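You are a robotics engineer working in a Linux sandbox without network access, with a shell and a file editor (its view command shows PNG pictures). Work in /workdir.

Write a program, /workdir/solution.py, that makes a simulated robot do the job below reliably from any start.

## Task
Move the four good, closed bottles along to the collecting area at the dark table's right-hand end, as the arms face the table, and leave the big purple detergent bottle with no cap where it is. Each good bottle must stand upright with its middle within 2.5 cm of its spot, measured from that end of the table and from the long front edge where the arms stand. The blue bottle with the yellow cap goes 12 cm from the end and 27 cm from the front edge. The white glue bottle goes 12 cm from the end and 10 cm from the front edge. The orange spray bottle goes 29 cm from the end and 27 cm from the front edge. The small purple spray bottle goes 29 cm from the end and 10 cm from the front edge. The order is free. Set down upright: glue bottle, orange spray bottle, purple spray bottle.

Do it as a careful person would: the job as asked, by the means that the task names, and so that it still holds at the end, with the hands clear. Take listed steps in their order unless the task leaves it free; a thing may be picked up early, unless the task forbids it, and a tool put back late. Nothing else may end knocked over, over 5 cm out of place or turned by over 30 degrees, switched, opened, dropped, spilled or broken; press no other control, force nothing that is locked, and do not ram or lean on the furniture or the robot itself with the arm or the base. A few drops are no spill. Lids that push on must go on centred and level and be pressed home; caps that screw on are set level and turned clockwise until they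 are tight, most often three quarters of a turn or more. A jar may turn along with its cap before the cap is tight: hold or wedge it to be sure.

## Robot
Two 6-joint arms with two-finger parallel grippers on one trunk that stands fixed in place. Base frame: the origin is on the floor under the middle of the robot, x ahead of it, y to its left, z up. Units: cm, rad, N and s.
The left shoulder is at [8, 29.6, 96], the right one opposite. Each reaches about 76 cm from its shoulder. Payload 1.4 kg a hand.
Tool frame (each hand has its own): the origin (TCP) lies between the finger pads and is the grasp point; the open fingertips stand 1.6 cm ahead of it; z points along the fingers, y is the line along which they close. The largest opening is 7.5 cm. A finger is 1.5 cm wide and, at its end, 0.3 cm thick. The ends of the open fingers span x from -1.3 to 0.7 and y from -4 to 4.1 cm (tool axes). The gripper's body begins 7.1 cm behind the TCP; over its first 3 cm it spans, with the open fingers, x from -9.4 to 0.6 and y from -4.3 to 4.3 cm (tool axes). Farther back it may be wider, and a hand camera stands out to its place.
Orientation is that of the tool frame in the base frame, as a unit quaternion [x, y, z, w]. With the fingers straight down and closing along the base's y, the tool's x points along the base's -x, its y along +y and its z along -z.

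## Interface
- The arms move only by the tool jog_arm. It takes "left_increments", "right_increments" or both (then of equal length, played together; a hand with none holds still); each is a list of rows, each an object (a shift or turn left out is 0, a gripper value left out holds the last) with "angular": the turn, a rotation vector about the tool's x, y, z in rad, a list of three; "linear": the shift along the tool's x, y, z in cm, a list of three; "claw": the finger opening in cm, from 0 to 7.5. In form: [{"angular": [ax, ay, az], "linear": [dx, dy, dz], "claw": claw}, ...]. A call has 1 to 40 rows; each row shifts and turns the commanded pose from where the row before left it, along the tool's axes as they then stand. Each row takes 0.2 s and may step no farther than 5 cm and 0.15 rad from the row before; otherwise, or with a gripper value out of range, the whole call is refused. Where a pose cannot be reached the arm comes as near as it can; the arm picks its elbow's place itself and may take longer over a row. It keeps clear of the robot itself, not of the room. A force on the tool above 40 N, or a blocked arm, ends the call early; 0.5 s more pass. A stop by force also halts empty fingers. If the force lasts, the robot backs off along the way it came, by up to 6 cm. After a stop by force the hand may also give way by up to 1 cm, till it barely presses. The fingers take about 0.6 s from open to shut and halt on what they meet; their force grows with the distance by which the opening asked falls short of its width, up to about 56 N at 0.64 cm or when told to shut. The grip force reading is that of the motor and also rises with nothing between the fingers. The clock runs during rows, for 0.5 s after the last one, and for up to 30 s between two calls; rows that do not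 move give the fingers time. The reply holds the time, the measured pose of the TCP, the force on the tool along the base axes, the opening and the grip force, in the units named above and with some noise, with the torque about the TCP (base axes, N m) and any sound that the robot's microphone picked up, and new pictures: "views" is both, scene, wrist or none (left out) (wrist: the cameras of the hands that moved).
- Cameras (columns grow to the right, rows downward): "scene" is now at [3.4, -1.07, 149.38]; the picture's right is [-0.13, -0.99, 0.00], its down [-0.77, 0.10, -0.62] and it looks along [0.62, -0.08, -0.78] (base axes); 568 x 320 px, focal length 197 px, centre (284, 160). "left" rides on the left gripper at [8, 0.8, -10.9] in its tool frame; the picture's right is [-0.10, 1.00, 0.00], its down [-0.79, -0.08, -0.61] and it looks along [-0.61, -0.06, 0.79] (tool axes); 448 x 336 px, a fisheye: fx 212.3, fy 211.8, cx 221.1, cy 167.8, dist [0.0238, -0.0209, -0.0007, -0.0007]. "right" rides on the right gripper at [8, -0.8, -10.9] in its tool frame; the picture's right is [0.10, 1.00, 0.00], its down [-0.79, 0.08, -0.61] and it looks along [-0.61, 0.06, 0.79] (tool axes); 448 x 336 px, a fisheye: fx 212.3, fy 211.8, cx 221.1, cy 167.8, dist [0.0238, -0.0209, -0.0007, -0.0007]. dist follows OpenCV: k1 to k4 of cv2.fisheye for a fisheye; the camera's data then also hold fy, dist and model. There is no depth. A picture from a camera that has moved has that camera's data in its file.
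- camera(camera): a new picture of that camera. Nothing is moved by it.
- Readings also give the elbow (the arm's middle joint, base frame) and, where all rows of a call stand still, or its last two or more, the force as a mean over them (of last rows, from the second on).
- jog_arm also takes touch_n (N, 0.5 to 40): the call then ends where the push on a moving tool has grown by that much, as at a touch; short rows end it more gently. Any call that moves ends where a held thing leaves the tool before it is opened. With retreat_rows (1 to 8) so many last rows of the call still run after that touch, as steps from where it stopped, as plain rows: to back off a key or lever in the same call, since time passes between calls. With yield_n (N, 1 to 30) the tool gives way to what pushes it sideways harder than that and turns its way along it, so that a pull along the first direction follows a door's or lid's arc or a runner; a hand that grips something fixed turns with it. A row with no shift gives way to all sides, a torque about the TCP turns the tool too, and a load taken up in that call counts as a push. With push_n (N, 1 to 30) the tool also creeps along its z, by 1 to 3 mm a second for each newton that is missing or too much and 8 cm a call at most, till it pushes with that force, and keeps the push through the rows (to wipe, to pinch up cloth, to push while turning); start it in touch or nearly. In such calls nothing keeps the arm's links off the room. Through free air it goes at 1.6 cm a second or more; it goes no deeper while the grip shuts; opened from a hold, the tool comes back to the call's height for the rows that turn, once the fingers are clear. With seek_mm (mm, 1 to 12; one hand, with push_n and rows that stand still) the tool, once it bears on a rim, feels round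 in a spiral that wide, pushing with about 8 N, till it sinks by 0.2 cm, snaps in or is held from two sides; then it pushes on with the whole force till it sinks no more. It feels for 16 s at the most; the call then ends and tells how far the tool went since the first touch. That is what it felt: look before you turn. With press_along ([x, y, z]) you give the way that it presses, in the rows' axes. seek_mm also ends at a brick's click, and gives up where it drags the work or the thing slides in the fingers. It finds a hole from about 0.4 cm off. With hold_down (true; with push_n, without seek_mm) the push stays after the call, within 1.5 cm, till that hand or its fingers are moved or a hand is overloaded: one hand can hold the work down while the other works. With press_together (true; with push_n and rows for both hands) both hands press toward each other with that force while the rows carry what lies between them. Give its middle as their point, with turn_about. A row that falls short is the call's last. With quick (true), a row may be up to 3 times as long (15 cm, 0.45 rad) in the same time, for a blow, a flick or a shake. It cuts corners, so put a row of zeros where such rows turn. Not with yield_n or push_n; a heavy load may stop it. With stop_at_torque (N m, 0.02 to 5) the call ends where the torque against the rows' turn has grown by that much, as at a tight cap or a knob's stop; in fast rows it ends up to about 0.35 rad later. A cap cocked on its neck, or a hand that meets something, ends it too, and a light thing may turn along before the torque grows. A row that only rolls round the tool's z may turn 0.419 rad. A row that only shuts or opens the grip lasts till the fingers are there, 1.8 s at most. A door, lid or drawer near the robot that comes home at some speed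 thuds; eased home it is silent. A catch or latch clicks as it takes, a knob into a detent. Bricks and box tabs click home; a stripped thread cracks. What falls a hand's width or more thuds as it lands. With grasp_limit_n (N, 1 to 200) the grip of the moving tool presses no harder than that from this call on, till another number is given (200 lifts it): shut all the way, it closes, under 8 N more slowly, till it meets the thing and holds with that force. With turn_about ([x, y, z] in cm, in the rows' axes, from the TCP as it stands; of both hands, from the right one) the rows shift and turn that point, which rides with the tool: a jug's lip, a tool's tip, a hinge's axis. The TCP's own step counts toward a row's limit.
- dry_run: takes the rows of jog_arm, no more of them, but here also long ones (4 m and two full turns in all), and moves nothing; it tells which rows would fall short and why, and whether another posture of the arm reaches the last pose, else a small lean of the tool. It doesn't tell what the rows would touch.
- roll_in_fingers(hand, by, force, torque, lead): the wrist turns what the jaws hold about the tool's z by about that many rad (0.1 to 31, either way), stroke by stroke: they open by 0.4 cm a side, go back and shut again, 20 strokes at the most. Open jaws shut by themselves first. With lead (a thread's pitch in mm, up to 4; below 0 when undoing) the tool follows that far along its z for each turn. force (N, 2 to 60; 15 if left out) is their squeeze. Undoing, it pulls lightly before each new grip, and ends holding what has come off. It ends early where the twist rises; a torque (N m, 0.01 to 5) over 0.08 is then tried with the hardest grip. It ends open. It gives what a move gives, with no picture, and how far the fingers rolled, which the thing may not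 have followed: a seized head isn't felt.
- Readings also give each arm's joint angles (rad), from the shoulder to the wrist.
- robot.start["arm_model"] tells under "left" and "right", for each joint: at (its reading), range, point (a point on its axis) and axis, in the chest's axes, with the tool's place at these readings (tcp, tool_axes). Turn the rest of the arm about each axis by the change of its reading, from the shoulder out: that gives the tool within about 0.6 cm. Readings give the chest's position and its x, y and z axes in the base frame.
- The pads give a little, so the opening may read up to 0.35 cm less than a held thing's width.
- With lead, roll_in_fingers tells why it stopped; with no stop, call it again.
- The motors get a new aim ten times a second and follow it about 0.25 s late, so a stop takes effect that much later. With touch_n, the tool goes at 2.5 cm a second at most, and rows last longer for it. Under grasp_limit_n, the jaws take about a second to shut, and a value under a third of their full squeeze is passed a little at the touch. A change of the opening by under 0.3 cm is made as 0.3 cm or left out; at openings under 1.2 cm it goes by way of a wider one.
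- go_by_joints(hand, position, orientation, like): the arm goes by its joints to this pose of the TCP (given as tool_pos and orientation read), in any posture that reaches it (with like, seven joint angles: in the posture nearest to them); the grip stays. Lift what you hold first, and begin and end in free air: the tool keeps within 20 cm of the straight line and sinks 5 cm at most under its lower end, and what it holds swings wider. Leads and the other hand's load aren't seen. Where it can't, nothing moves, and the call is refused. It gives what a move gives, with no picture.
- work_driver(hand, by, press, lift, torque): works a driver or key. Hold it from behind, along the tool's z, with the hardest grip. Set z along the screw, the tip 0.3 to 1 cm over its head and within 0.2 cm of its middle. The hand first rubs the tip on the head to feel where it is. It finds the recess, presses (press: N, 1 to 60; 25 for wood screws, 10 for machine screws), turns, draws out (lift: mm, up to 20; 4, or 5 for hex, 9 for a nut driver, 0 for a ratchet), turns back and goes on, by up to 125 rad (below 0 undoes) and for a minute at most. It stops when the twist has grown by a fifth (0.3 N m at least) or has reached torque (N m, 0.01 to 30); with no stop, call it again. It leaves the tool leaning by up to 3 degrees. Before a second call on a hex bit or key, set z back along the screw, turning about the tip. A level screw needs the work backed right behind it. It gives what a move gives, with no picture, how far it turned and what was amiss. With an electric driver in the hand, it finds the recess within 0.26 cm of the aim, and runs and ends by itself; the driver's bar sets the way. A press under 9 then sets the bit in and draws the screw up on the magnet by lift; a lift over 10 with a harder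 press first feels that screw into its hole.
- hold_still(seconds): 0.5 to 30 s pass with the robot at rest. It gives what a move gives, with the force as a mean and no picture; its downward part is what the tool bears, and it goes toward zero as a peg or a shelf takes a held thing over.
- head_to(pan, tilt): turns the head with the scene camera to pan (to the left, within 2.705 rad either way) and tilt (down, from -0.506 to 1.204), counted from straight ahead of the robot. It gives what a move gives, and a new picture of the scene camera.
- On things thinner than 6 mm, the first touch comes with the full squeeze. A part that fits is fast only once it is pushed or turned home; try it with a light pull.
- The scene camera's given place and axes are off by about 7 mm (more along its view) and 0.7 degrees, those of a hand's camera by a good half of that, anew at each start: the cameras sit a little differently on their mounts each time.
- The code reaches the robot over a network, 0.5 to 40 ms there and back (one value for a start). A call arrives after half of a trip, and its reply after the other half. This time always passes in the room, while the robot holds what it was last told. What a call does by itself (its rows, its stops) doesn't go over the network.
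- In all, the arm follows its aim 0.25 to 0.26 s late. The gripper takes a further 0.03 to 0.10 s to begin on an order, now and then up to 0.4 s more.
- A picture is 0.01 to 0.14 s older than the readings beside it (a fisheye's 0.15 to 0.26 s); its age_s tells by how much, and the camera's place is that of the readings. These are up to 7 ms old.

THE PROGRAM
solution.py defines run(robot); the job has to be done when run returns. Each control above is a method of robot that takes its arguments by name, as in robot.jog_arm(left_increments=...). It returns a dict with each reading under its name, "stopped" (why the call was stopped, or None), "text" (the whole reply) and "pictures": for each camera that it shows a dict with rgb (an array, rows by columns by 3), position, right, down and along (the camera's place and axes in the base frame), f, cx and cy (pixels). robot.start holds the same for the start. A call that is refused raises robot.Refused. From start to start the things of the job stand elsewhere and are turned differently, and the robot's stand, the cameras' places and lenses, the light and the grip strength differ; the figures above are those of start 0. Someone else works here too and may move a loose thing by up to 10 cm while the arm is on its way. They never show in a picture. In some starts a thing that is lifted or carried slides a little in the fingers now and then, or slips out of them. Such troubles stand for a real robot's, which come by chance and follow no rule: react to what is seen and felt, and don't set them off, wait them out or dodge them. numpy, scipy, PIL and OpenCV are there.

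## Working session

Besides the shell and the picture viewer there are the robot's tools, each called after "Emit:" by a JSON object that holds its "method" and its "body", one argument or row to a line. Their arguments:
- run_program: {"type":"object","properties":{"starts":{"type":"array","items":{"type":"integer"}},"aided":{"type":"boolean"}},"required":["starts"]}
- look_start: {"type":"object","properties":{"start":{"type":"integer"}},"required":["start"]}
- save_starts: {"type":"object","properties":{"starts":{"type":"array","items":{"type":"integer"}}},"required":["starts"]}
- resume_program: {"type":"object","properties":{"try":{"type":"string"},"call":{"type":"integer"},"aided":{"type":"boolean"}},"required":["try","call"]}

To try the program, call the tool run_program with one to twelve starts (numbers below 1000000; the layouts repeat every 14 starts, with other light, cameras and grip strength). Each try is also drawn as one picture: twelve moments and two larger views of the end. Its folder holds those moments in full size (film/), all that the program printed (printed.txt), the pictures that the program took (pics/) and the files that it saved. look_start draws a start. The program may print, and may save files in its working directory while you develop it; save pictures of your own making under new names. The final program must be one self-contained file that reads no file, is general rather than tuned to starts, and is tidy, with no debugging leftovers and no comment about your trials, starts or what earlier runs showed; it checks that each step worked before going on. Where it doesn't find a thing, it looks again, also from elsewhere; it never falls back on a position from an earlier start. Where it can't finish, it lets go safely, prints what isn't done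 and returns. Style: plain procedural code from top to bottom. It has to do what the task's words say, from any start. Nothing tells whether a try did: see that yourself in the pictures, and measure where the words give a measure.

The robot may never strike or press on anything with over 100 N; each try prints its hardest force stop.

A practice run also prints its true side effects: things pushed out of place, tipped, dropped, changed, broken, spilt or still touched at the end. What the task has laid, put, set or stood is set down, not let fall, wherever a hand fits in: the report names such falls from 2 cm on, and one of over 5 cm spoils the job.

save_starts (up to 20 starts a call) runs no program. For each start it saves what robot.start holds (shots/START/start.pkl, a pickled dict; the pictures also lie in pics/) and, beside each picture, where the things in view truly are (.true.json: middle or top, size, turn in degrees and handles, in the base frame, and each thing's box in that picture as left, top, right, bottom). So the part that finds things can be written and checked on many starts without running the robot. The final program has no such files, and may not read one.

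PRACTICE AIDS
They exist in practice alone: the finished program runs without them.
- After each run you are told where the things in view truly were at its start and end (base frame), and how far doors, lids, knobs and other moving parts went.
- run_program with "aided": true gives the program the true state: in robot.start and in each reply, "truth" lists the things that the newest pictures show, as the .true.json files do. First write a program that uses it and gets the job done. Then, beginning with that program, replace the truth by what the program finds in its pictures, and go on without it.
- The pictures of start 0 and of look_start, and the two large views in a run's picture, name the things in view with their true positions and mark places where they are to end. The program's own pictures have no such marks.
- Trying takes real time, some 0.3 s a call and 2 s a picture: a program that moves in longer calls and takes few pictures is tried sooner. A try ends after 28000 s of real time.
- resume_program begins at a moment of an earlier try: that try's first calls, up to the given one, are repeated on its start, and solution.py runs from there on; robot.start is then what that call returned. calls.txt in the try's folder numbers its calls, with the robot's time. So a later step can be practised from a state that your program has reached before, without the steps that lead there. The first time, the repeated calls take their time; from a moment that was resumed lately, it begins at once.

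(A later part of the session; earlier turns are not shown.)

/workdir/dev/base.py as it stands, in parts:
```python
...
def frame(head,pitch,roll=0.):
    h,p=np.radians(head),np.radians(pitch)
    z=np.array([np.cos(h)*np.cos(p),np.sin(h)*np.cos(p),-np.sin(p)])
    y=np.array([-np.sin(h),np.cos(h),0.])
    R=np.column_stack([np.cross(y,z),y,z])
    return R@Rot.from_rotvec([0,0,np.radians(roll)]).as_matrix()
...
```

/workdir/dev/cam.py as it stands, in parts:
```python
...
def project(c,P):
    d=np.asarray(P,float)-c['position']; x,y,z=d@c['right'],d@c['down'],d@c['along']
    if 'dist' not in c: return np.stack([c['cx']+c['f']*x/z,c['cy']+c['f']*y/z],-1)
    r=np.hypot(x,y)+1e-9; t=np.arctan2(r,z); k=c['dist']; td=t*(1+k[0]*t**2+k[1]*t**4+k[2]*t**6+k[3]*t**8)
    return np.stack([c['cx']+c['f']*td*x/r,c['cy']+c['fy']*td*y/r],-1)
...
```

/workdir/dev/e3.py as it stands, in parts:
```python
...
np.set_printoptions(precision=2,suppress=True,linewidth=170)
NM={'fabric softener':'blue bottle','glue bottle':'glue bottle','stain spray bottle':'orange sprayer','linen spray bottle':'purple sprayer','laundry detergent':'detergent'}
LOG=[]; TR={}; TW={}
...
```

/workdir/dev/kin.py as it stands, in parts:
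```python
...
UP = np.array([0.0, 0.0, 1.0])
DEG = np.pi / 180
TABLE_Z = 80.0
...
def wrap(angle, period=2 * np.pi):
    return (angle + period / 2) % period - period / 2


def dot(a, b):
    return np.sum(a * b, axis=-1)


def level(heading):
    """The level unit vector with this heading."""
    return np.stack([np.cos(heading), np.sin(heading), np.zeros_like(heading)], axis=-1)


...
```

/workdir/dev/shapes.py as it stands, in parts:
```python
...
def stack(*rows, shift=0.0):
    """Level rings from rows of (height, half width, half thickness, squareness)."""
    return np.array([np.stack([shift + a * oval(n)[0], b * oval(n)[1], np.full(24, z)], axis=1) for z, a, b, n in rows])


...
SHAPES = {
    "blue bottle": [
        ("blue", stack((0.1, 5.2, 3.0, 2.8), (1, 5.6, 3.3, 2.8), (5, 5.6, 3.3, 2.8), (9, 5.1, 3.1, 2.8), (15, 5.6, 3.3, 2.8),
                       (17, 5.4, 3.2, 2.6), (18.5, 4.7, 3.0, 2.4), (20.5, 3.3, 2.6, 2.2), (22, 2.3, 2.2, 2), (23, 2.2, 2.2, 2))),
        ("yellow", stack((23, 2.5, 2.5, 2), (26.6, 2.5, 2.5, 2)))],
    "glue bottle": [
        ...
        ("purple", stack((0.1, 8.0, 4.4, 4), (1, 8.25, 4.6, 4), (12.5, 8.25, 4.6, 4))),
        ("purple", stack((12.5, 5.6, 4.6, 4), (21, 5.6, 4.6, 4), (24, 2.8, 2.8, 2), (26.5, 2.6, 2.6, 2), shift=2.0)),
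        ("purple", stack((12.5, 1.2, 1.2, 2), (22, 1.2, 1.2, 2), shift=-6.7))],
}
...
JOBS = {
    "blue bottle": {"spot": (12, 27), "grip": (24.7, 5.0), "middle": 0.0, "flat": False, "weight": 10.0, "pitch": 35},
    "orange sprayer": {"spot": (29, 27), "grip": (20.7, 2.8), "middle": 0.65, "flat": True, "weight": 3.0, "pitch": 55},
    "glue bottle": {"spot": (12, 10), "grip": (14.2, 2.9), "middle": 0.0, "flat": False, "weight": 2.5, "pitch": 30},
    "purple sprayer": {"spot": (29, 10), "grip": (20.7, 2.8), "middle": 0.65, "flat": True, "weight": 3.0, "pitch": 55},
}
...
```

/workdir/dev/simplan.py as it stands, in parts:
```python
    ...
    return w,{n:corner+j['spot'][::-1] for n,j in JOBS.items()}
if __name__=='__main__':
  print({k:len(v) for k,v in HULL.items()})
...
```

View /workdir/pics/m.png

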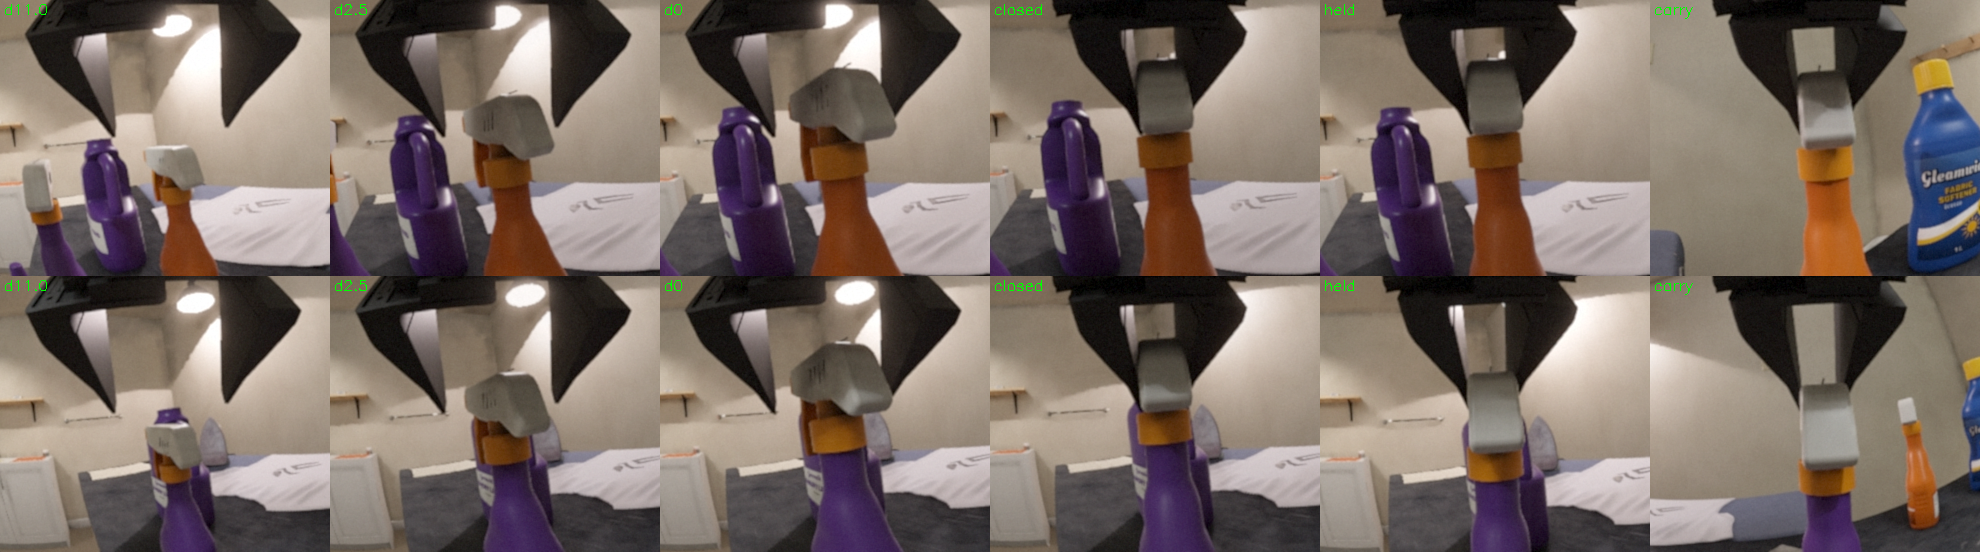

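```bash
cd /workdir; sed -e 's/  */ /g' runs/006_start1/printed.txt | sed -n '43,70p' | cut -c1-170; sed -n '168,185p' runs/006_start1/calls.txt | tr '\n' ';'
```

```text
down t110 err[-0.13 0.24 -0.72] [0.4 1.6] load 0.0 w4.89 | [59.9, -25.7, 93.2] yaw -136.0 tilt 1 foot 80.0 
open t111 err[-0.02 0.24 -0.48] [0.4 1. ] load 0.0 w7.49 | [59.8, -25.8, 93.2] yaw -136.0 tilt 0 foot 80.0 
PLAN orange sprayer left [ 57.1 38.85 100.7 64.83 25. ] [ 60.47 -8.62 100.7 -35.34 25. ] 13
at t132 err[-0.05 0.09 0.24] [-0.1 -0.3] load 0.0 w7.49 | [57.1, 39.5, 91.2] yaw -90.0 tilt 0 foot 80.0 
closed t134 err[ 0.22 -0.06 -0.27] [0.3 0.2] load 0.0 w2.39 | [57.6, 39.6, 91.3] yaw -117.0 tilt 1 foot 80.0 
lift t136 err[ 0.1 -0.04 -1.27] [-0. 0.9] load 2.4 w2.39 
held t142 err[ 0.31 0.08 -0.29] [0.2 0.1] load 6.8 w2.39 | [57.6, 39.8, 92.2] yaw -117.0 tilt 2 foot 80.8 
carry t147 err[ 0.66 0.35 -0.01] [ 1.2 -1. ] load 6.8 w2.39 | [59.6, 24.6, 91.7] yaw -150.0 tilt 3 foot 80.2 
carry t152 err[0.4 0.26 1.26] [ 0.8 -2.3] load 6.8 w2.39 | [61.1, 8.2, 92.9] yaw 177.0 tilt 3 foot 81.4 
carry t159 err[ 0.23 0.35 -0.01] [ 0.9 -0.6] load 5.1 w2.39 | [61.9, -7.7, 91.5] yaw 143.0 tilt 2 foot 80.1 
over t159 err[ 0.23 0.35 -0.01] [ 0.9 -0.6] load 5.1 w2.39 | [61.9, -7.7, 91.5] yaw 143.0 tilt 2 foot 80.1 
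down t163 err[ 0.59 -0.04 1.08] [ 0.3 -2.5] load 0.0 w2.39 | [62.6, -8.2, 91.4] yaw 143.0 tilt 3 foot 79.9 
open t166 err[0.64 0.05 1.11] [ 0.6 -2.6] load 0.0 w7.49 | [63.2, -8.3, 91.3] yaw 143.0 tilt 0 foot 80.0 
PLAN glue bottle right [42.5 28.9 94.2 58.21 20. ] [ 44. -26. 94.2 -18.99 20. ] 2
at t191 err[-0.02 -0.08 0.11] [-0.2 -0.5] load 0.0 w7.49 | [42.5, 28.9, 88.7] yaw 179.0 tilt 0 foot 80.0 
closed t194 err[ 0.28 -0.14 0.23] [-0.2 -0.3] load 0.0 w2.86 | [41.9, 29.4, 88.9] yaw 179.0 tilt 5 foot 79.8 
lift t195 err[ 0.15 -0.33 -1.23] [-0.1 1.5] load 2.0 w2.86 
held t199 err[0.48 0.2 0.07] [-0.1 -1.1] load 4.3 w2.86 | [42.0, 29.8, 90.2] yaw 179.0 tilt 5 foot 81.1 
carry t203 err[0.43 0.68 0.48] [ 0.8 -1. ] load 4.3 w2.86 | [42.4, 12.1, 91.2] yaw 155.0 tilt 4 foot 82.3 
carry t208 err[0.68 0.62 0.78] [ 0.4 -1.4] load 4.3 w2.86 | [43.4, -6.4, 91.9] yaw 128.0 tilt 2 foot 83.0 
carry t214 err[0.76 0.11 0.62] [ 0.2 -0.9] load 3.5 w2.86 | [44.2, -25.8, 91.9] yaw 102.0 tilt 1 foot 83.1 
over t215 err[ 0.06 -0.05 -0.39] [0.3 0.5] load 2.9 w2.86 | [43.4, -26.1, 90.8] yaw 102.0 tilt 2 foot 82.0 
down t219 err[-0.55 -0.19 -0.96] [0.1 2. ] load 0.0 w2.86 | [42.7, -26.2, 88.8] yaw 102.0 tilt 3 foot 79.9 
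open t220 err[-0.37 -0.11 -0.71] [0.3 1.2] load 0.0 w7.49 | [42.1, -26.3, 88.8] yaw 102.0 tilt 1 foot 80.0 
PLAN purple sprayer left [ 43.4 41.45 100.7 67.02 25. ] [ 43.55 -8.53 100.7 -45.74 25. ] 11
at t239 err[-0.1 0.02 -0.25] [-0. 0.1] load 0.0 w7.49 | [43.4, 42.1, 91.2] yaw -90.0 tilt 0 foot 80.0 
closed t242 err[ 0.16 -0.04 -0.24] [0.1 0. ] load 0.0 w2.39 | [43.8, 42.4, 91.3] yaw -115.0 tilt 2 foot 80.0 
lift t244 err[-0.07 -0.04 -1.24] [-0.2 1. ] load 2.4 w2.39 
168 237.4 s jog_arm;169 237.4 s camera;170 238.5 s jog_arm;171 239.4 s jog_arm;172 239.4 s camera;173 241.9 s jog_arm;174 241.9 s camera;175 243.9 s jog_arm;176 245.0 s jog_arm;177 246.1 s jog_arm;178 247.2 s jog_arm;179 248.3 s jog_arm;180 249.4 s jog_arm;181 250.3 s jog_arm;182 250.3 s camera;183 255.8 s jog_arm;184 255.8 s camera;185 256.9 s jog_arm;
```

```bash
cd /workdir; cat > dev/vision.py <<'E'


# ---------------------------------------------------------------- seeing

# Hue and half its range in degrees, and the least saturation.
HUES = {"yellow": (47, 10, 0.5), "orange": (24, 14, 0.55), "blue": (217, 14, 0.55), "purple": (278, 24, 0.35)}
COLOURS = list(HUES) + ["white"]


def ramp(value, low, high):
    return np.clip((value - low) / (high - low), 0, 1)


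def view_of(picture):
    """A picture with, for each pixel, how much it is of each bottle colour, and its tones for finding edges."""
    rgb = cv2.GaussianBlur(picture["rgb"].astype(np.float32) / 255, (0, 0), 0.6)
    hue, saturation, value = cv2.split(cv2.cvtColor(rgb, cv2.COLOR_RGB2HSV))
    maps = [ramp(np.abs(wrap(hue - middle, 360)), 1.4 * half, 0.8 * half) * ramp(saturation, least - 0.12, least + 0.08)
            * ramp(value, 0.05, 0.12) for middle, half, least in HUES.values()]
    maps.append(ramp(saturation, 0.4, 0.25) * ramp(value, 0.2, 0.4))
    logs = np.log(rgb + 0.06)
    light = logs.mean(axis=2, keepdims=True)
    return {**picture, "maps": np.array(maps), "tones": np.moveaxis(0.6 * light + 1.5 * (logs - light), 2, 0)}


def project(view, points):
    """Pixel columns and rows of points in the base frame."""
    x, y, z = np.moveaxis((points - view["position"]) @ np.array([view["right"], view["down"], view["along"]]).T, -1, 0)
    scale = 1 / np.maximum(z, 1e-3)
    if "dist" in view:
        radius = np.hypot(x, y) + 1e-9
        angle = np.minimum(np.arctan2(radius, z), 1.5)
        scale = angle * np.polyval([*view["dist"][::-1], 1.0], angle ** 2) / radius
    return np.stack([view["cx"] + view["f"] * x * scale, view["cy"] + view.get("fy", view["f"]) * y * scale], axis=-1)


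def sample(image, pixels):
    return map_coordinates(image, [pixels[..., 1], pixels[..., 0]], order=1, mode="nearest")


def colour_at(view, colours, pixels):
    """How much each pixel is of the colour (an index into COLOURS) given for it."""
    return map_coordinates(view["maps"], np.broadcast_arrays(colours, pixels[..., 1], pixels[..., 0]), order=1)


def outline(view, name, origin, axes):
    """The visible borders of a bottle's parts: points in its own frame, outward normals in the picture, colours."""
    slabs = [(COLOURS.index(colour), np.vstack(pair)) for colour, rings in SHAPES[name] for pair in zip(rings, rings[1:])]
    eye = (view["position"] - origin) @ axes
    slabs.sort(key=lambda slab: -np.linalg.norm((slab[1].mean(axis=0) - eye) * [1, 1, 4]))
    height, width = view["rgb"].shape[:2]
    labels = np.full((height, width), -1, np.int8)
    found = []
    for colour, corners in slabs:
        pixels = np.clip(project(view, origin + corners @ axes.T), -2000, 2000)
        first = cv2.convexHull(pixels.astype(np.float32), returnPoints=False)[:, 0]
        cv2.fillConvexPoly(labels, np.round(16 * pixels[first]).astype(np.int32), colour, shift=4)
        second = np.roll(first, -1)
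        edges = pixels[second] - pixels[first]
        lengths = np.linalg.norm(edges, axis=1) + 1e-9
        walk = np.interp(np.arange(0, lengths.sum(), 3.0 if "dist" in view else 1.5), np.r_[0, lengths.cumsum()], np.arange(len(first) + 1))
        edge, share = walk.astype(int), (walk % 1)[:, None]
        found.append(np.column_stack([(1 - share) * corners[first[edge]] + share * corners[second[edge]],
                                      (edges[:, ::-1] * [1, -1] / lengths[:, None])[edge], np.full(len(edge), colour)]))
    found = np.vstack(found)
    pixels = project(view, origin + found[:, :3] @ axes.T)
    inner, outer = (map_coordinates(labels, (pixels + side * found[:, 3:5]).T[::-1], order=0, cval=-2) for side in (-1.2, 1.6))
    found = found[(inner == found[:, 5]) & (outer != inner) & (outer != -2)]
    return found[:, :3], found[:, 3:5], found[:, 5].astype(int)


def edge_strength(view, pixels, normals, colours, offsets):
    """For each border point and each offset along its normal: how much a border of its colour shows there."""
    spots = pixels[:, None] + offsets[:, None] * normals[:, None]
    step = normals[:, None]
    contrast = np.linalg.norm([sample(tone, spots + 0.9 * step) - sample(tone, spots - 0.9 * step) for tone in view["tones"]], axis=0)
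    inside = colour_at(view, colours[:, None], spots - 1.7 * step)
    outside = colour_at(view, colours[:, None], spots + 2.0 * step) * np.where(colours == COLOURS.index("white"), 0.3, 0.7)[:, None]
    return contrast / (contrast + 0.3), inside * (1 - outside)


def fit_outline(view, name, origin, axes, spread, reaches):
    """Shifts and turns a bottle until its outline lies on the picture's edges, searching so many pixels each round.

    spread is how far it may be from the guess, along and about the base axes, turned about the place of the grip.
    Gives its origin, its axes and the share of the outline that was found."""
    pivot = np.array([0, 0, JOBS[name]["grip"][0] if "dist" in view else 0.0])
    total, match = np.zeros(6), 0.0
    for reach in reaches:
        points, normals, colours = outline(view, name, origin, axes)
        if len(points) < 12:
            return origin, axes, 0.0
        centre, arms = origin + axes @ pivot, (points - pivot) @ axes.T
        pixels = project(view, centre + arms)
        offsets = np.arange(-reach, reach + 0.01, 0.25 if reach < 4 else 0.5)
        contrast, belongs = edge_strength(view, pixels, normals, colours, offsets)
        peaks = (contrast >= np.roll(contrast, 1, axis=1)) & (contrast >= np.roll(contrast, -1, axis=1))
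        peaks[:, [0, -1]] = False
        strength = peaks * contrast * belongs
        best = (strength * (1 - 0.5 * (offsets / reach) ** 2)).argmax(axis=1)
        gaps, weights = offsets[best], ramp(strength[np.arange(len(best)), best], 0.08, 0.35)
        moves = [*np.eye(3), *(np.cross(axis, arms) for axis in np.eye(3))]
        slopes = np.stack([dot(project(view, centre + arms + 0.01 * move) - pixels, normals) / 0.01 for move in moves], axis=1)
        change = np.zeros(6)
        for _ in range(5):
            trust = weights / (1 + ((gaps - slopes @ change) / (0.3 + 0.25 * reach)) ** 2) ** 2
            change = np.linalg.solve((slopes.T * trust) @ slopes / 6 + np.diag(spread ** -2.0), (slopes.T * trust) @ gaps / 6 - total / spread ** 2)
        total += change
        axes = Rotation.from_rotvec(change[3:]).as_matrix() @ axes
        origin = centre + change[:3] - axes @ pivot
        hits = weights * (np.abs(gaps - slopes @ change) < (2.0 if "dist" in view else 1.0))
        match = (hits.mean() + np.mean([hits[colours == colour].mean() for colour in set(colours)])) / 2
    return origin, axes, match


def upright(place):
    """Origin and axes of a bottle that stands at (x, y, yaw)."""
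    return np.array([place[0], place[1], TABLE_Z]), Rotation.from_rotvec(place[2] * UP).as_matrix()


def place_of(origin, axes):
    return np.array([origin[0], origin[1], np.arctan2(axes[1, 0], axes[0, 0])])


def best_shift(view, name, origin, axes, shifts):
    """Of these shifts of a bottle, the one with the most of its colours just inside its outline and not outside."""
    points, normals, colours = outline(view, name, origin, axes)
    if len(points) < 12:
        return np.zeros(3)
    some = slice(None, None, 1 + len(points) // 90)
    points, normals, colours = points[some], normals[some], colours[some]
    pixels = project(view, origin + points @ axes.T + shifts[:, None])
    gap = (3.0 if "dist" in view else 1.5) * normals
    gain = colour_at(view, colours, pixels - gap) - np.where(colours == COLOURS.index("white"), 0.3, 0.8) * colour_at(view, colours, pixels + gap)
    return shifts[(gain @ (np.bincount(colours)[colours] ** -0.7)).argmax()]


def grid(*ranges):
    return np.stack(np.meshgrid(*ranges, indexing="ij"), axis=-1).reshape(-1, len(ranges))


STANDING = np.array([5, 5, 0.01, 0.001, 0.001, 1.0])
# Heights on the side that faces the head camera at which each colour of a bottle is sure to show: (height, radius).
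MARKS = {
    "blue bottle": {"yellow": [(24.5, 2.0), (26.6, 0)], "blue": [(16.5, 3.2), (19, 2.8), (21, 2.4)]},
    "glue bottle": {"purple": [(14.2, 1.2), (15.3, 0.3)], "white": [(9.5, 2.0), (11, 1.7), (12, 1.4)]},
    "orange sprayer": {"white": [(21.5, 0.8), (22.5, 0)], "orange": [(8, 2.5), (11, 2.0), (13.5, 1.5), (17, 1.6)]},
    "purple sprayer": {"white": [(21.5, 0.8), (22.5, 0)], "orange": [(17, 1.6)], "purple": [(8, 2.5), (11, 2.0), (13.5, 1.5)]},
    "detergent": {"purple": [(12, 4.5), (15, 4.5), (18, 4.5), (21, 4.5), (24, 2.5), (26, 1.0), (26.5, -2.0)]},
}


def candidates(view, name, count):
    """Places on the table where the colours of a bottle show at their heights, best first."""
    xs, ys = np.arange(30, 95, 0.5), np.arange(-52, 80, 0.5)
    spots = grid(xs, ys, [TABLE_Z])
    facing = level(np.arctan2(*(view["position"] - spots).T[1::-1]))
    score = 1.0
    for colour, marks in MARKS[name].items():
        score = score * np.mean([sample(view["maps"][COLOURS.index(colour)], project(view, spots + height * UP + radius * facing))
                                 for height, radius in marks], axis=0)
    score = cv2.GaussianBlur(score.reshape(len(xs), len(ys)), (0, 0), 4.0 if name == "detergent" else 1.5)
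    peaks = np.flatnonzero((score == maximum_filter(score, 9)) & (score > max(0.03, 0.2 * score.max())))
    return spots[peaks[np.argsort(-score.flat[peaks])][:count], :2]


def find_standing(view, name):
    """A bottle's place on the table in the head camera's picture, and how well its outline matches there."""
    trials = []
    near = np.arange(-2, 2.1, 0.5) * (2 if name == "detergent" else 1)
    for xy in candidates(view, name, 3):
        for yaw in np.arange(0, 180 if name in ("blue bottle", "glue bottle") else 360, 30) * DEG:
            origin, axes = upright([*xy, yaw])
            origin = origin + best_shift(view, name, origin, axes, grid(near, near, [0]))
            trials.append(fit_outline(view, name, origin, axes, STANDING, (3, 2)))
    trials = [fit_outline(view, name, origin, axes, STANDING, (2.5, 2, 1.5, 1.5)) for origin, axes, _ in sorted(trials, key=lambda t: -t[2])[:4]]
    origin, axes, match = max(trials, key=lambda trial: trial[2], default=(*upright([0, 0, 0]), 0.0))
    return place_of(origin, axes), match
E
sed -i 's/JOBS\[name\]\["grip"\]\[0\] if "dist" in view else 0.0/JOBS[name]["grip"][0] if "dist" in view else 0.0/' dev/vision.py
cat > dev/lib.py <<'E'
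import pickle,time,sys,json,glob
exec(''.join(open(f'/workdir/dev/{n}.py').read() for n in ('kin','shapes','vision','plan','move')))
np.set_printoptions(precision=2,suppress=True,linewidth=170)
def true_place(n,t):
    yaw=wrap(t['yaw']*DEG+np.pi); m=JOBS.get(n,{}).get('middle',0)
    return np.array([t['centre'][0]-m*np.cos(yaw),t['centre'][1]-m*np.sin(yaw),yaw])
def draw(view,fits,box=None,s=3,text=''):
    im=cv2.resize((255*(view['rgb']/255)**.7).astype(np.uint8)[...,::-1],None,fx=s,fy=s,interpolation=cv2.INTER_CUBIC)
    for n,o,a in fits:
        p,nr,c=outline(view,n,o,a)
        for u in project(view,o+p@a.T): cv2.circle(im,tuple(np.round((u+.5)*s-.5).astype(int).tolist()),1 if s>3 else 0,(0,255,0),-1)
    if box is not None: im=im[int(box[1]*s):int(box[3]*s),int(box[0]*s):int(box[2]*s)].copy()
    if 'dist' in view: im=cv2.rotate(im,cv2.ROTATE_180)
    cv2.putText(im,text,(3,14),0,.5,(0,0,255),1)
    return im
def tile(ims,cols,out='/workdir/pics/m.png'):
    H=max(i.shape[0] for i in ims);W=max(i.shape[1] for i in ims)
    M=np.zeros(((len(ims)+cols-1)//cols*H,cols*W,3),np.uint8)
    for k,i in enumerate(ims): M[k//cols*H:k//cols*H+i.shape[0],k%cols*W:k%cols*W+i.shape[1]]=i
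    cv2.imwrite(out,M)
E
python3 - <<'E'
exec(open('dev/lib.py').read())
L=pickle.load(open('runs/006_start1/log.pkl','rb'))
ims=[]
for t,n,c,r,T in [l for l in L if l[0]=='survey'][:5:2]:
    v=view_of(r['pictures'][c]); fits=[]
    for n in SHAPES:
        t0=time.time(); p,m=find_standing(v,n); tp=true_place(n,T[n])
        print(n,(p-tp)[:2],round(wrap(p[2]-tp[2])/DEG),round(m,2),round(time.time()-t0,1)); fits.append((n,*upright(p)))
    ims.append(draw(v,fits,(90,80,420,220),4))
tile(ims[:2],1)
E
```

```text
blue bottle [ 0.88 -0.65] -4 0.77 0.1
glue bottle [ 1.5  -0.18] -9 0.79 0.1
orange sprayer [ 1.32 -0.59] -4 0.73 0.3
purple sprayer [ 1.07 -0.38] 1 0.77 0.2
detergent [ 1.39 -0.6 ] -5 0.45 0.1
blue bottle [ 0.65 -1.54] -1 0.84 0.1
glue bottle [ 1.48 -0.19] 171 0.79 0.1
orange sprayer [ 1.31 -0.63] -1 0.73 0.3
purple sprayer [ 1.05 -0.4 ] 0 0.76 0.2
detergent [ 1.22 -0.92] -7 0.45 0.1
blue bottle [ 0.67 -1.53] -2 0.83 0.1
glue bottle [ 0.85 -1.55] 171 0.85 0.1
orange sprayer [ 0.76 -0.96] 2 0.71 0.3
purple sprayer [ 1.03 -0.41] 0 0.76 0.1
detergent [ 1.15 -0.93] -7 0.44 0.1
```

View /workdir/pics/m.png

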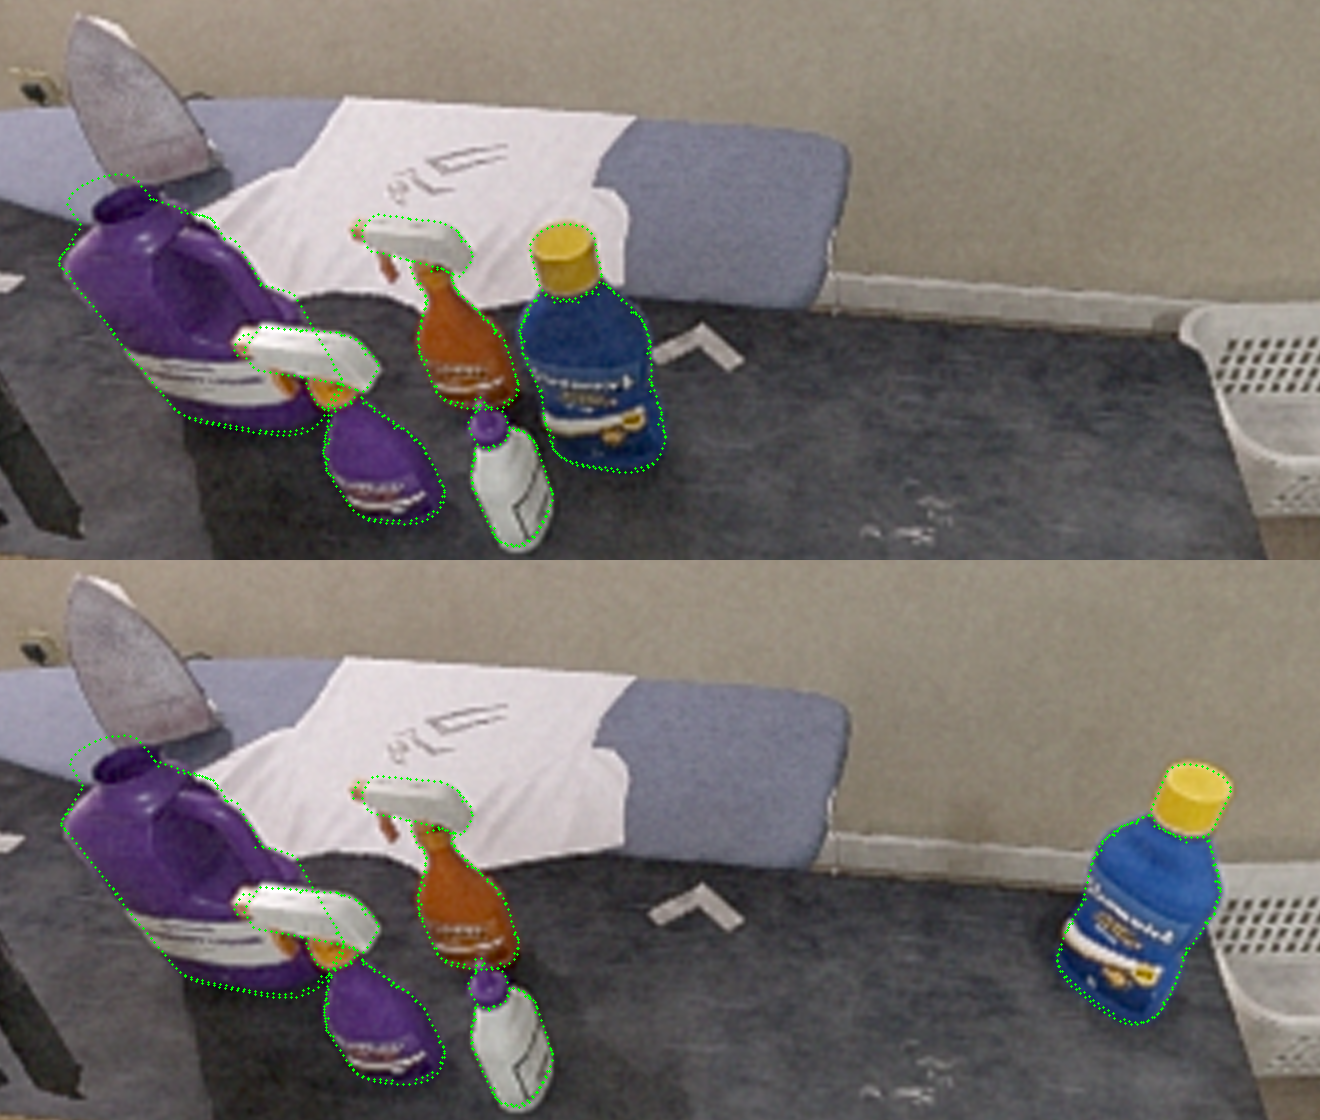

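```bash
cd /workdir; python3 - <<'E'
s=open('dev/shapes.py').read()
s=s.replace('''        ("purple", stack((12.5, 5.6, 4.6, 4), (21, 5.6, 4.6, 4), (24, 2.8, 2.8, 2), (26.5, 2.6, 2.6, 2), shift=2.0)),
''','''        ("purple", stack((12.5, 5.4, 4.6, 4), (20.5, 5.4, 4.6, 4), (23, 3.6, 3.2, 2.5), shift=2.6)),
        ("purple", stack((23, 2.7, 2.7, 2), (25.5, 2.6, 2.6, 2), shift=0.8)),
''')
open('dev/shapes.py','w').write(s)
s=open('dev/vision.py').read()
s+='''

def find_ahead(view, name, origin, axes, within):
    """A bottle's origin and axes in a hand camera's picture, searched within so many cm of a guess, and the match."""
    ahead = origin + JOBS[name]["grip"][0] * UP - view["position"]
    ahead /= np.linalg.norm(ahead)
    side = level(np.arctan2(ahead[1], ahead[0]) + np.pi / 2)
    across = np.linspace(-within, within, 21)
    shifts = grid(np.linspace(-within, within, 7), across, across[4:-4]) @ np.array([ahead, side, np.cross(ahead, side)])
    origin = origin + best_shift(view, name, origin, axes, shifts)
    return fit_outline(view, name, origin, axes, np.array([3, 3, 3, 0.07, 0.07, 0.3]), (9, 7, 5, 4, 3, 3))
'''
open('dev/vision.py','w').write(s)
E
python3 - <<'E'
exec(open('dev/lib.py').read())
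L=pickle.load(open('runs/006_start1/log.pkl','rb'))
ims=[]
for t,n,c,r,T in L:
    if c=='scene' or t not in('d11.0','d6','d2.5','d0','off','closed'): continue
    v=view_of(r['pictures'][c]); tp=true_place(n,T[n]); o0,a0=upright(tp)
    t0=time.time(); o,a,m=find_ahead(v,n,o0+[1,-1,0],a0,4); g=np.array([0,0,JOBS[n]['grip'][0]])
    print(f'{n[:6]} {t:6s} {c[0]}',o+a@g-o0-g,np.round(Rotation.from_matrix(a@a0.T).as_rotvec()/DEG,1),round(m,2),round(time.time()-t0,2))
    if t in('d11.0','d2.5'): ims.append(draw(v,[(n,o,a)],(140,0,300,200),2.4*1,t))
tile(ims[2:],4)
E
```

```text
blue b d11.0  r [ 2.81  0.24 -2.55] [-3.6  2.8 -2.2] 0.62 0.03
blue b d6     r [ 2.71  0.1  -2.06] [-0.9  0.3 -2.7] 0.44 0.03
blue b d2.5   r [ 2.58 -0.02 -1.57] [-1.3 -0.4 -2.7] 0.27 0.04
blue b d0     r [ 2.5   0.97 -1.46] [-0.7 -0.5  0. ] 0.15 0.04
blue b closed r [ 2.52  2.29 -0.85] [-0.9 -1.5  1.4] 0.12 0.04
blue b off    r [ 1. -1.  0.] [0. 0. 0.] 0.0 0.0
blue b d11.0  r [ 2.67  0.03 -2.93] [ 1.4 -2.7 -5.6] 0.65 0.03
blue b d6     r [ 2.33 -0.35 -2.24] [-0.5  0.1 -0. ] 0.51 0.03
blue b d2.5   r [ 2.26 -0.41 -1.82] [-1.3 -0.3 -4.4] 0.27 0.04
blue b d0     r [ 1.9  -0.16 -2.13] [-0.7  0.2 -2.6] 0.2 0.04
blue b closed r [ 1.35 -0.07 -2.07] [-1.3 -1.3  3.4] 0.2 0.04
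blue b off    r [ 1.78 -0.41 -3.77] [-1.4 -0.2 -2.9] 0.88 0.03
orange d11.0  l [1.64 1.13 0.59] [-1.  -1.9  1.3] 0.79 0.04
orange d6     l [0.68 0.28 0.94] [-0.4 -2.4 -1.2] 0.61 0.04
orange d2.5   l [ 0.28 -0.18  0.9 ] [-0.2 -2.7 -1.4] 0.44 0.05
orange d0     l [0.68 0.29 0.53] [-0.8 -2.   0.4] 0.42 0.06
orange closed l [0.65 0.13 0.8 ] [ 0.4 -1.5 -0.2] 0.5 0.05
orange off    l [ 0.45 -1.38  1.24] [-1.7  1.5  1.6] 0.84 0.04
glue b d11.0  r [ 2.24 -0.43 -1.97] [-0.7  1.4 -8.9] 0.7 0.03
glue b d6     r [ 3.47  1.49 -1.45] [ 0.5  0.1 -4.2] 0.41 0.03
glue b d2.5   r [ 0.76  3.41 -1.63] [0.6 0.9 0.6] 0.2 0.04
glue b d0     r [ 3.04  2.65 -1.55] [ 0.5  0.6 -4.9] 0.29 0.04
glue b closed r [ 6.07 -0.84  3.69] [-0.5 -0.3 -0.2] 0.13 0.05
glue b off    r [ 2.65 -1.83 -1.88] [-2.   1.6 -1.9] 0.72 0.03
purple d11.0  l [ 0.67 -0.39  1.05] [-0.9 -4.4 -3. ] 0.64 0.05
purple d6     l [0.5  0.08 0.84] [ 0.2 -2.7 -0.2] 0.63 0.04
purple d2.5   l [0.24 0.05 0.74] [-1.2 -2.1 -0.4] 0.45 0.05
purple d0     l [-0.63 -1.15  0.41] [-0.9 -2.5 -1.5] 0.39 0.05
purple closed l [0.83 0.39 0.71] [ 1.5 -0.7  0.7] 0.52 0.05
purple off    l [3.   0.95 1.5 ] [-0.1 -0.2 -0.4] 0.08 0.05
```

View /workdir/pics/m.png

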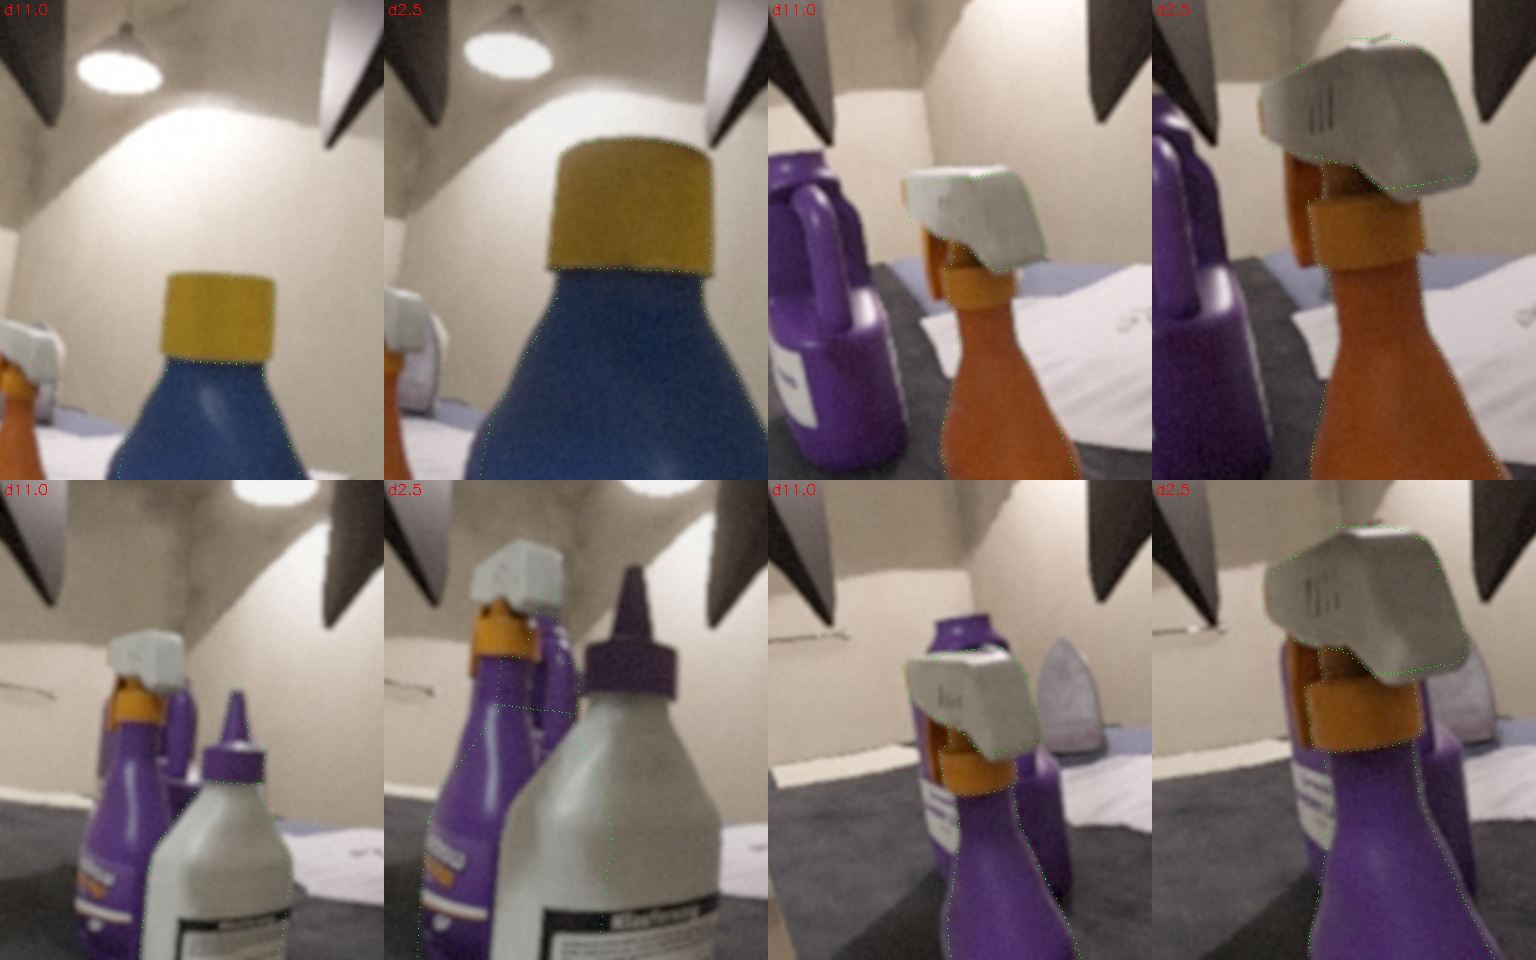

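```bash
cd /workdir; cat > dev/refine.py <<'E'
exec(open('/workdir/dev/lib.py').read())
NM={'fabric softener':'blue bottle','glue bottle':'glue bottle','stain spray bottle':'orange sprayer','linen spray bottle':'purple sprayer','laundry detergent':'detergent'}
# rows: value, with a parallel mask of free entries
DEF={
'blue':[('blue','s',[(0.1,5.2,3.0,2.8),(1,5.6,3.3,2.8),(5,5.6,3.3,2.8),(9,5.1,3.1,2.8),(12,5.25,3.2,2.8),(15,5.6,3.3,2.8),(17,5.4,3.2,2.6),(18.5,4.7,3.0,2.4),(20.5,3.3,2.6,2.2),(22,2.3,2.2,2),(23,2.2,2.2,2)]),('yellow','s',[(23,2.5,2.5,2),(26.6,2.5,2.5,2)])],
'glue':[('white','s',[(0.1,3.1,1.9,3),(0.8,3.3,2.1,3),(8.5,3.3,2.1,3),(10,2.9,1.95,2.8),(11.5,2.1,1.6,2.4),(12.5,1.4,1.35,2.0),(13.1,1.3,1.3,2)]),('purple','s',[(13.1,1.5,1.5,2),(14.8,1.5,1.5,2)]),('purple','s',[(14.8,0.7,0.7,2),(17.5,0.25,0.25,2)])],
'spray':[('BODY','s',[(0.1,4.1,2.4,2.6),(1,4.3,2.6,2.6),(7,4.3,2.6,2.6),(9,3.8,2.4,2.4),(11,2.9,2.0,2.2),(13,1.9,1.6,2),(14.5,1.4,1.35,2),(16.3,1.35,1.35,2)]),('orange','s',[(16.3,1.65,1.65,2),(18.2,1.65,1.65,2)]),('orange','s',[(18.2,1.1,1.1,2),(19.2,1.1,1.1,2)]),
  ('white','b',[(-3.6,18.3,20.0,1.3),(-3.0,18.1,21.8,1.3),(-1.8,18.9,22.5,1.3),(1.0,19.5,22.5,1.3),(4.4,20.1,22.5,1.3)]),('orange','b',[(4.4,20.4,22.1,0.85),(5.65,20.4,22.1,0.85)])]}
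KIND={'blue bottle':'blue','glue bottle':'glue','orange sprayer':'spray','purple sprayer':'spray'}
def build(kind,x,body='orange'):
    out=[];k=0
    for c,t,rows in DEF[kind]:
        r=x[k:k+4*len(rows)].reshape(-1,4); k+=r.size
        out.append((body if c=='BODY' else c,(stack if t=='s' else bar)(*r)))
    return out
def tie(kind):
    """matrix from free parameters to row entries, and prior sigmas"""
    x0=np.concatenate([np.ravel(r) for _,_,r in DEF[kind]]).astype(float); cols=[]; sig=[]; k=0; zs={}
    def add(idx,s): v=np.zeros(len(x0)); v[idx]=1; cols.append(v); sig.append(s); return v
    for pi,(c,t,rows) in enumerate(DEF[kind]):
        for ri,r in enumerate(rows):
            if t=='s':
                edge=(ri==0 and pi>0) or ri==len(rows)-1
                if edge:
                    if r[0] in zs: zs[r[0]][k]=1
                    else: zs[r[0]]=add([k],.003 if r[0] in(26.6,17.5) else .3)
                if r[1]==r[2]: add([k+1,k+2],.003 if c=='yellow' else .2)
                else: add([k+1],.2); add([k+2],.2); add([k+3],.4)
            else:
                add([k],.25); add([k+1],.3); add([k+2],.003 if r[2]==22.5 and ri==3 else .3); add([k+3],.1)
            k+=4
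    return x0,np.array(cols).T,np.array(sig)
def flat(shape): return np.vstack([r.reshape(-1,3) for _,r in shape])
def setshape(kind,x):
    for n,k in KIND.items():
        if k==kind: SHAPES[n]=build(kind,x,n.split()[0])
def views(runs):
    for run in runs:
        T={}
        for l in pickle.load(open(f'/workdir/runs/{run}/log.pkl','rb')):
            if len(l)==3:
                t,c,r=l
                for q in r.get('truth',[]):
                    if q['name'] in NM: T[NM[q['name']]]=q
                if run.startswith('005') and ('linen' in t or 'stain' in t): continue
            else: t,n,c,r,T=l[:5]
            if c!='scene': yield t,r['pictures'][c],dict(T)
if __name__=='__main__':
  for kind in DEF: setshape(kind,tie(kind)[0])
  obs={k:[] for k in DEF}
  for t,pic,T in views(sys.argv[1:]):
    v=view_of(pic)
    for n in JOBS:
        if n not in T or T[n]['tilt']>6: continue
        o,a=upright(true_place(n,T[n])); o[2]=T[n]['centre'][2]-T[n]['size'][2]/2
        g=o+JOBS[n]['grip'][0]*UP; u=project(v,g)
        if not(30<u[0]<420 and 10<u[1]<190) or np.linalg.norm(g-v['position'])>42: continue
        o,a,m=find_ahead(v,n,o,a,4)
        if m>.42: obs[KIND[n]].append([v,n,o,a,T[n]['yaw']])
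  for kind,O in obs.items():
    x0,M,sig=tie(kind); th=np.zeros(len(sig))
    for it in range(7):
        setshape(kind,x0+M@th); P0=flat(build(kind,x0+M@th)); dP=np.array([(flat(build(kind,x0+M@(th+1e-3*e)))-P0)/1e-3 for e in np.eye(len(th))]); tr=cKDTree(P0)
        H=np.diag(sig**-2.); b=-th/sig**2; ms=[]; res=[]
        for ob in O:
            v,n,o,a,_=ob; o,a,m=fit_outline(v,n,o,a,np.array([3,3,3,.07,.07,.1]),(4,3)); ob[2:4]=o,a; ms.append(m)
            p,nr,c=outline(v,n,o,a)
            if m<.4 or len(p)<20: continue
            off=np.arange(-4,4.01,.25); px=project(v,o+p@a.T); con,bel=edge_strength(v,px,nr,c,off)
            st=(con>=np.roll(con,1,1))*(con>=np.roll(con,-1,1))*con*bel; st[:,[0,-1]]=0; k=st.argmax(1); gap=off[k]; w=ramp(st[np.arange(len(k)),k],.08,.35)/(1+(gap/(2 if it<4 else 1.2))**2)**2/6
            # shape slopes: from the two vertices that each point lies between
            d,i=tr.query(p,k=len(P0)); A=P0[i[:,0]]; best=np.zeros(len(p),int); 
            seg=P0[None]-A[:,None]; s=np.clip(dot(seg,(p-A)[:,None])/(dot(seg,seg)+1e-9),0,1); e=np.linalg.norm(A[:,None]+s[...,None]*seg-p[:,None],axis=2)+1e-4*np.linalg.norm(seg,axis=2)
            j=e.argmin(1); s=s[np.arange(len(p)),j][:,None]; D=(1-s)*dP[:,i[:,0]]+s*dP[:,j]
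            Js=(dot(project(v,o+(p+.01*D)@a.T)-px,nr)/.01).T; arms=(p-[0,0,JOBS[n]['grip'][0]])@a.T
            Jp=np.stack([dot(project(v,o+p@a.T+.01*mv)-px,nr)/.01 for mv in [*np.eye(3),*(np.cross(ax,arms) for ax in np.eye(3))]],1)
            Hp=(Jp.T*w)@Jp+np.diag(np.array([3,3,3,.05,.05,.04])**-2.); C=(Js.T*w)@Jp
            H+=(Js.T*w)@Js-C@np.linalg.solve(Hp,C.T); b+=(Js.T*w)@gap-C@np.linalg.solve(Hp,(Jp.T*w)@gap); res.append(np.sqrt((w*gap**2).sum()/w.sum()))
        th+=np.linalg.solve(H,b)
    print(kind,len(O),'match',np.round(np.mean(ms),2),'rms',np.round(np.mean(res),2)); x=x0+M@th; k=0
    for c,t,rows in DEF[kind]:
        r=x[k:k+4*len(rows)].reshape(-1,4); k+=r.size; print('  ',c,', '.join(str(tuple(np.round(q,2).tolist())) for q in r))
E
python3 dev/refine.py 004_start13 005_start2 006_start1
```

```text
blue 15 match 0.67 rms 0.38
   blue (0.1, 5.27, 3.0, 2.76), (1.0, 5.63, 3.28, 2.71), (5.0, 5.5, 3.28, 2.71), (9.0, 4.79, 3.06, 2.56), (12.0, 5.29, 3.21, 2.83), (15.0, 5.65, 3.33, 2.85), (17.0, 5.41, 3.21, 2.67), (18.5, 4.56, 2.98, 2.3), (20.5, 3.21, 2.62, 2.22), (22.0, 2.29, 2.25, 2.02), (22.89, 2.2, 2.2, 2.0)
   yellow (22.89, 2.5, 2.5, 2.0), (26.6, 2.5, 2.5, 2.0)
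glue 29 match 0.75 rms 0.39
   white (0.1, 3.1, 1.92, 2.99), (0.8, 3.33, 2.01, 2.99), (8.5, 3.4, 2.02, 2.95), (10.0, 3.09, 1.92, 2.77), (11.5, 2.08, 1.62, 2.36), (12.5, 1.42, 1.41, 2.04), (13.19, 1.25, 1.25, 2.0)
   purple (13.19, 1.41, 1.41, 2.0), (14.66, 1.43, 1.43, 2.0)
   purple (14.66, 0.76, 0.76, 2.0), (17.5, 0.25, 0.25, 2.0)
spray 64 match 0.64 rms 0.5
   BODY (0.1, 4.06, 2.55, 2.63), (1.0, 4.26, 2.63, 2.59), (7.0, 4.25, 2.52, 2.79), (9.0, 3.89, 2.37, 2.25), (11.0, 2.77, 1.86, 2.32), (13.0, 1.62, 1.59, 1.9), (14.5, 1.28, 1.25, 1.8), (16.4, 1.29, 1.29, 2.0)
   orange (16.4, 1.55, 1.55, 2.0), (18.22, 1.59, 1.59, 2.0)
   orange (18.22, 1.12, 1.12, 2.0), (19.44, 1.11, 1.11, 2.0)
   white (-3.66, 18.36, 19.93, 1.23), (-3.06, 18.2, 22.0, 1.29), (-2.06, 18.85, 22.43, 1.33), (1.01, 19.32, 22.5, 1.34), (4.38, 20.36, 22.52, 1.25)
   orange (4.56, 20.61, 22.15, 0.84), (5.67, 20.61, 22.14, 0.85)
```

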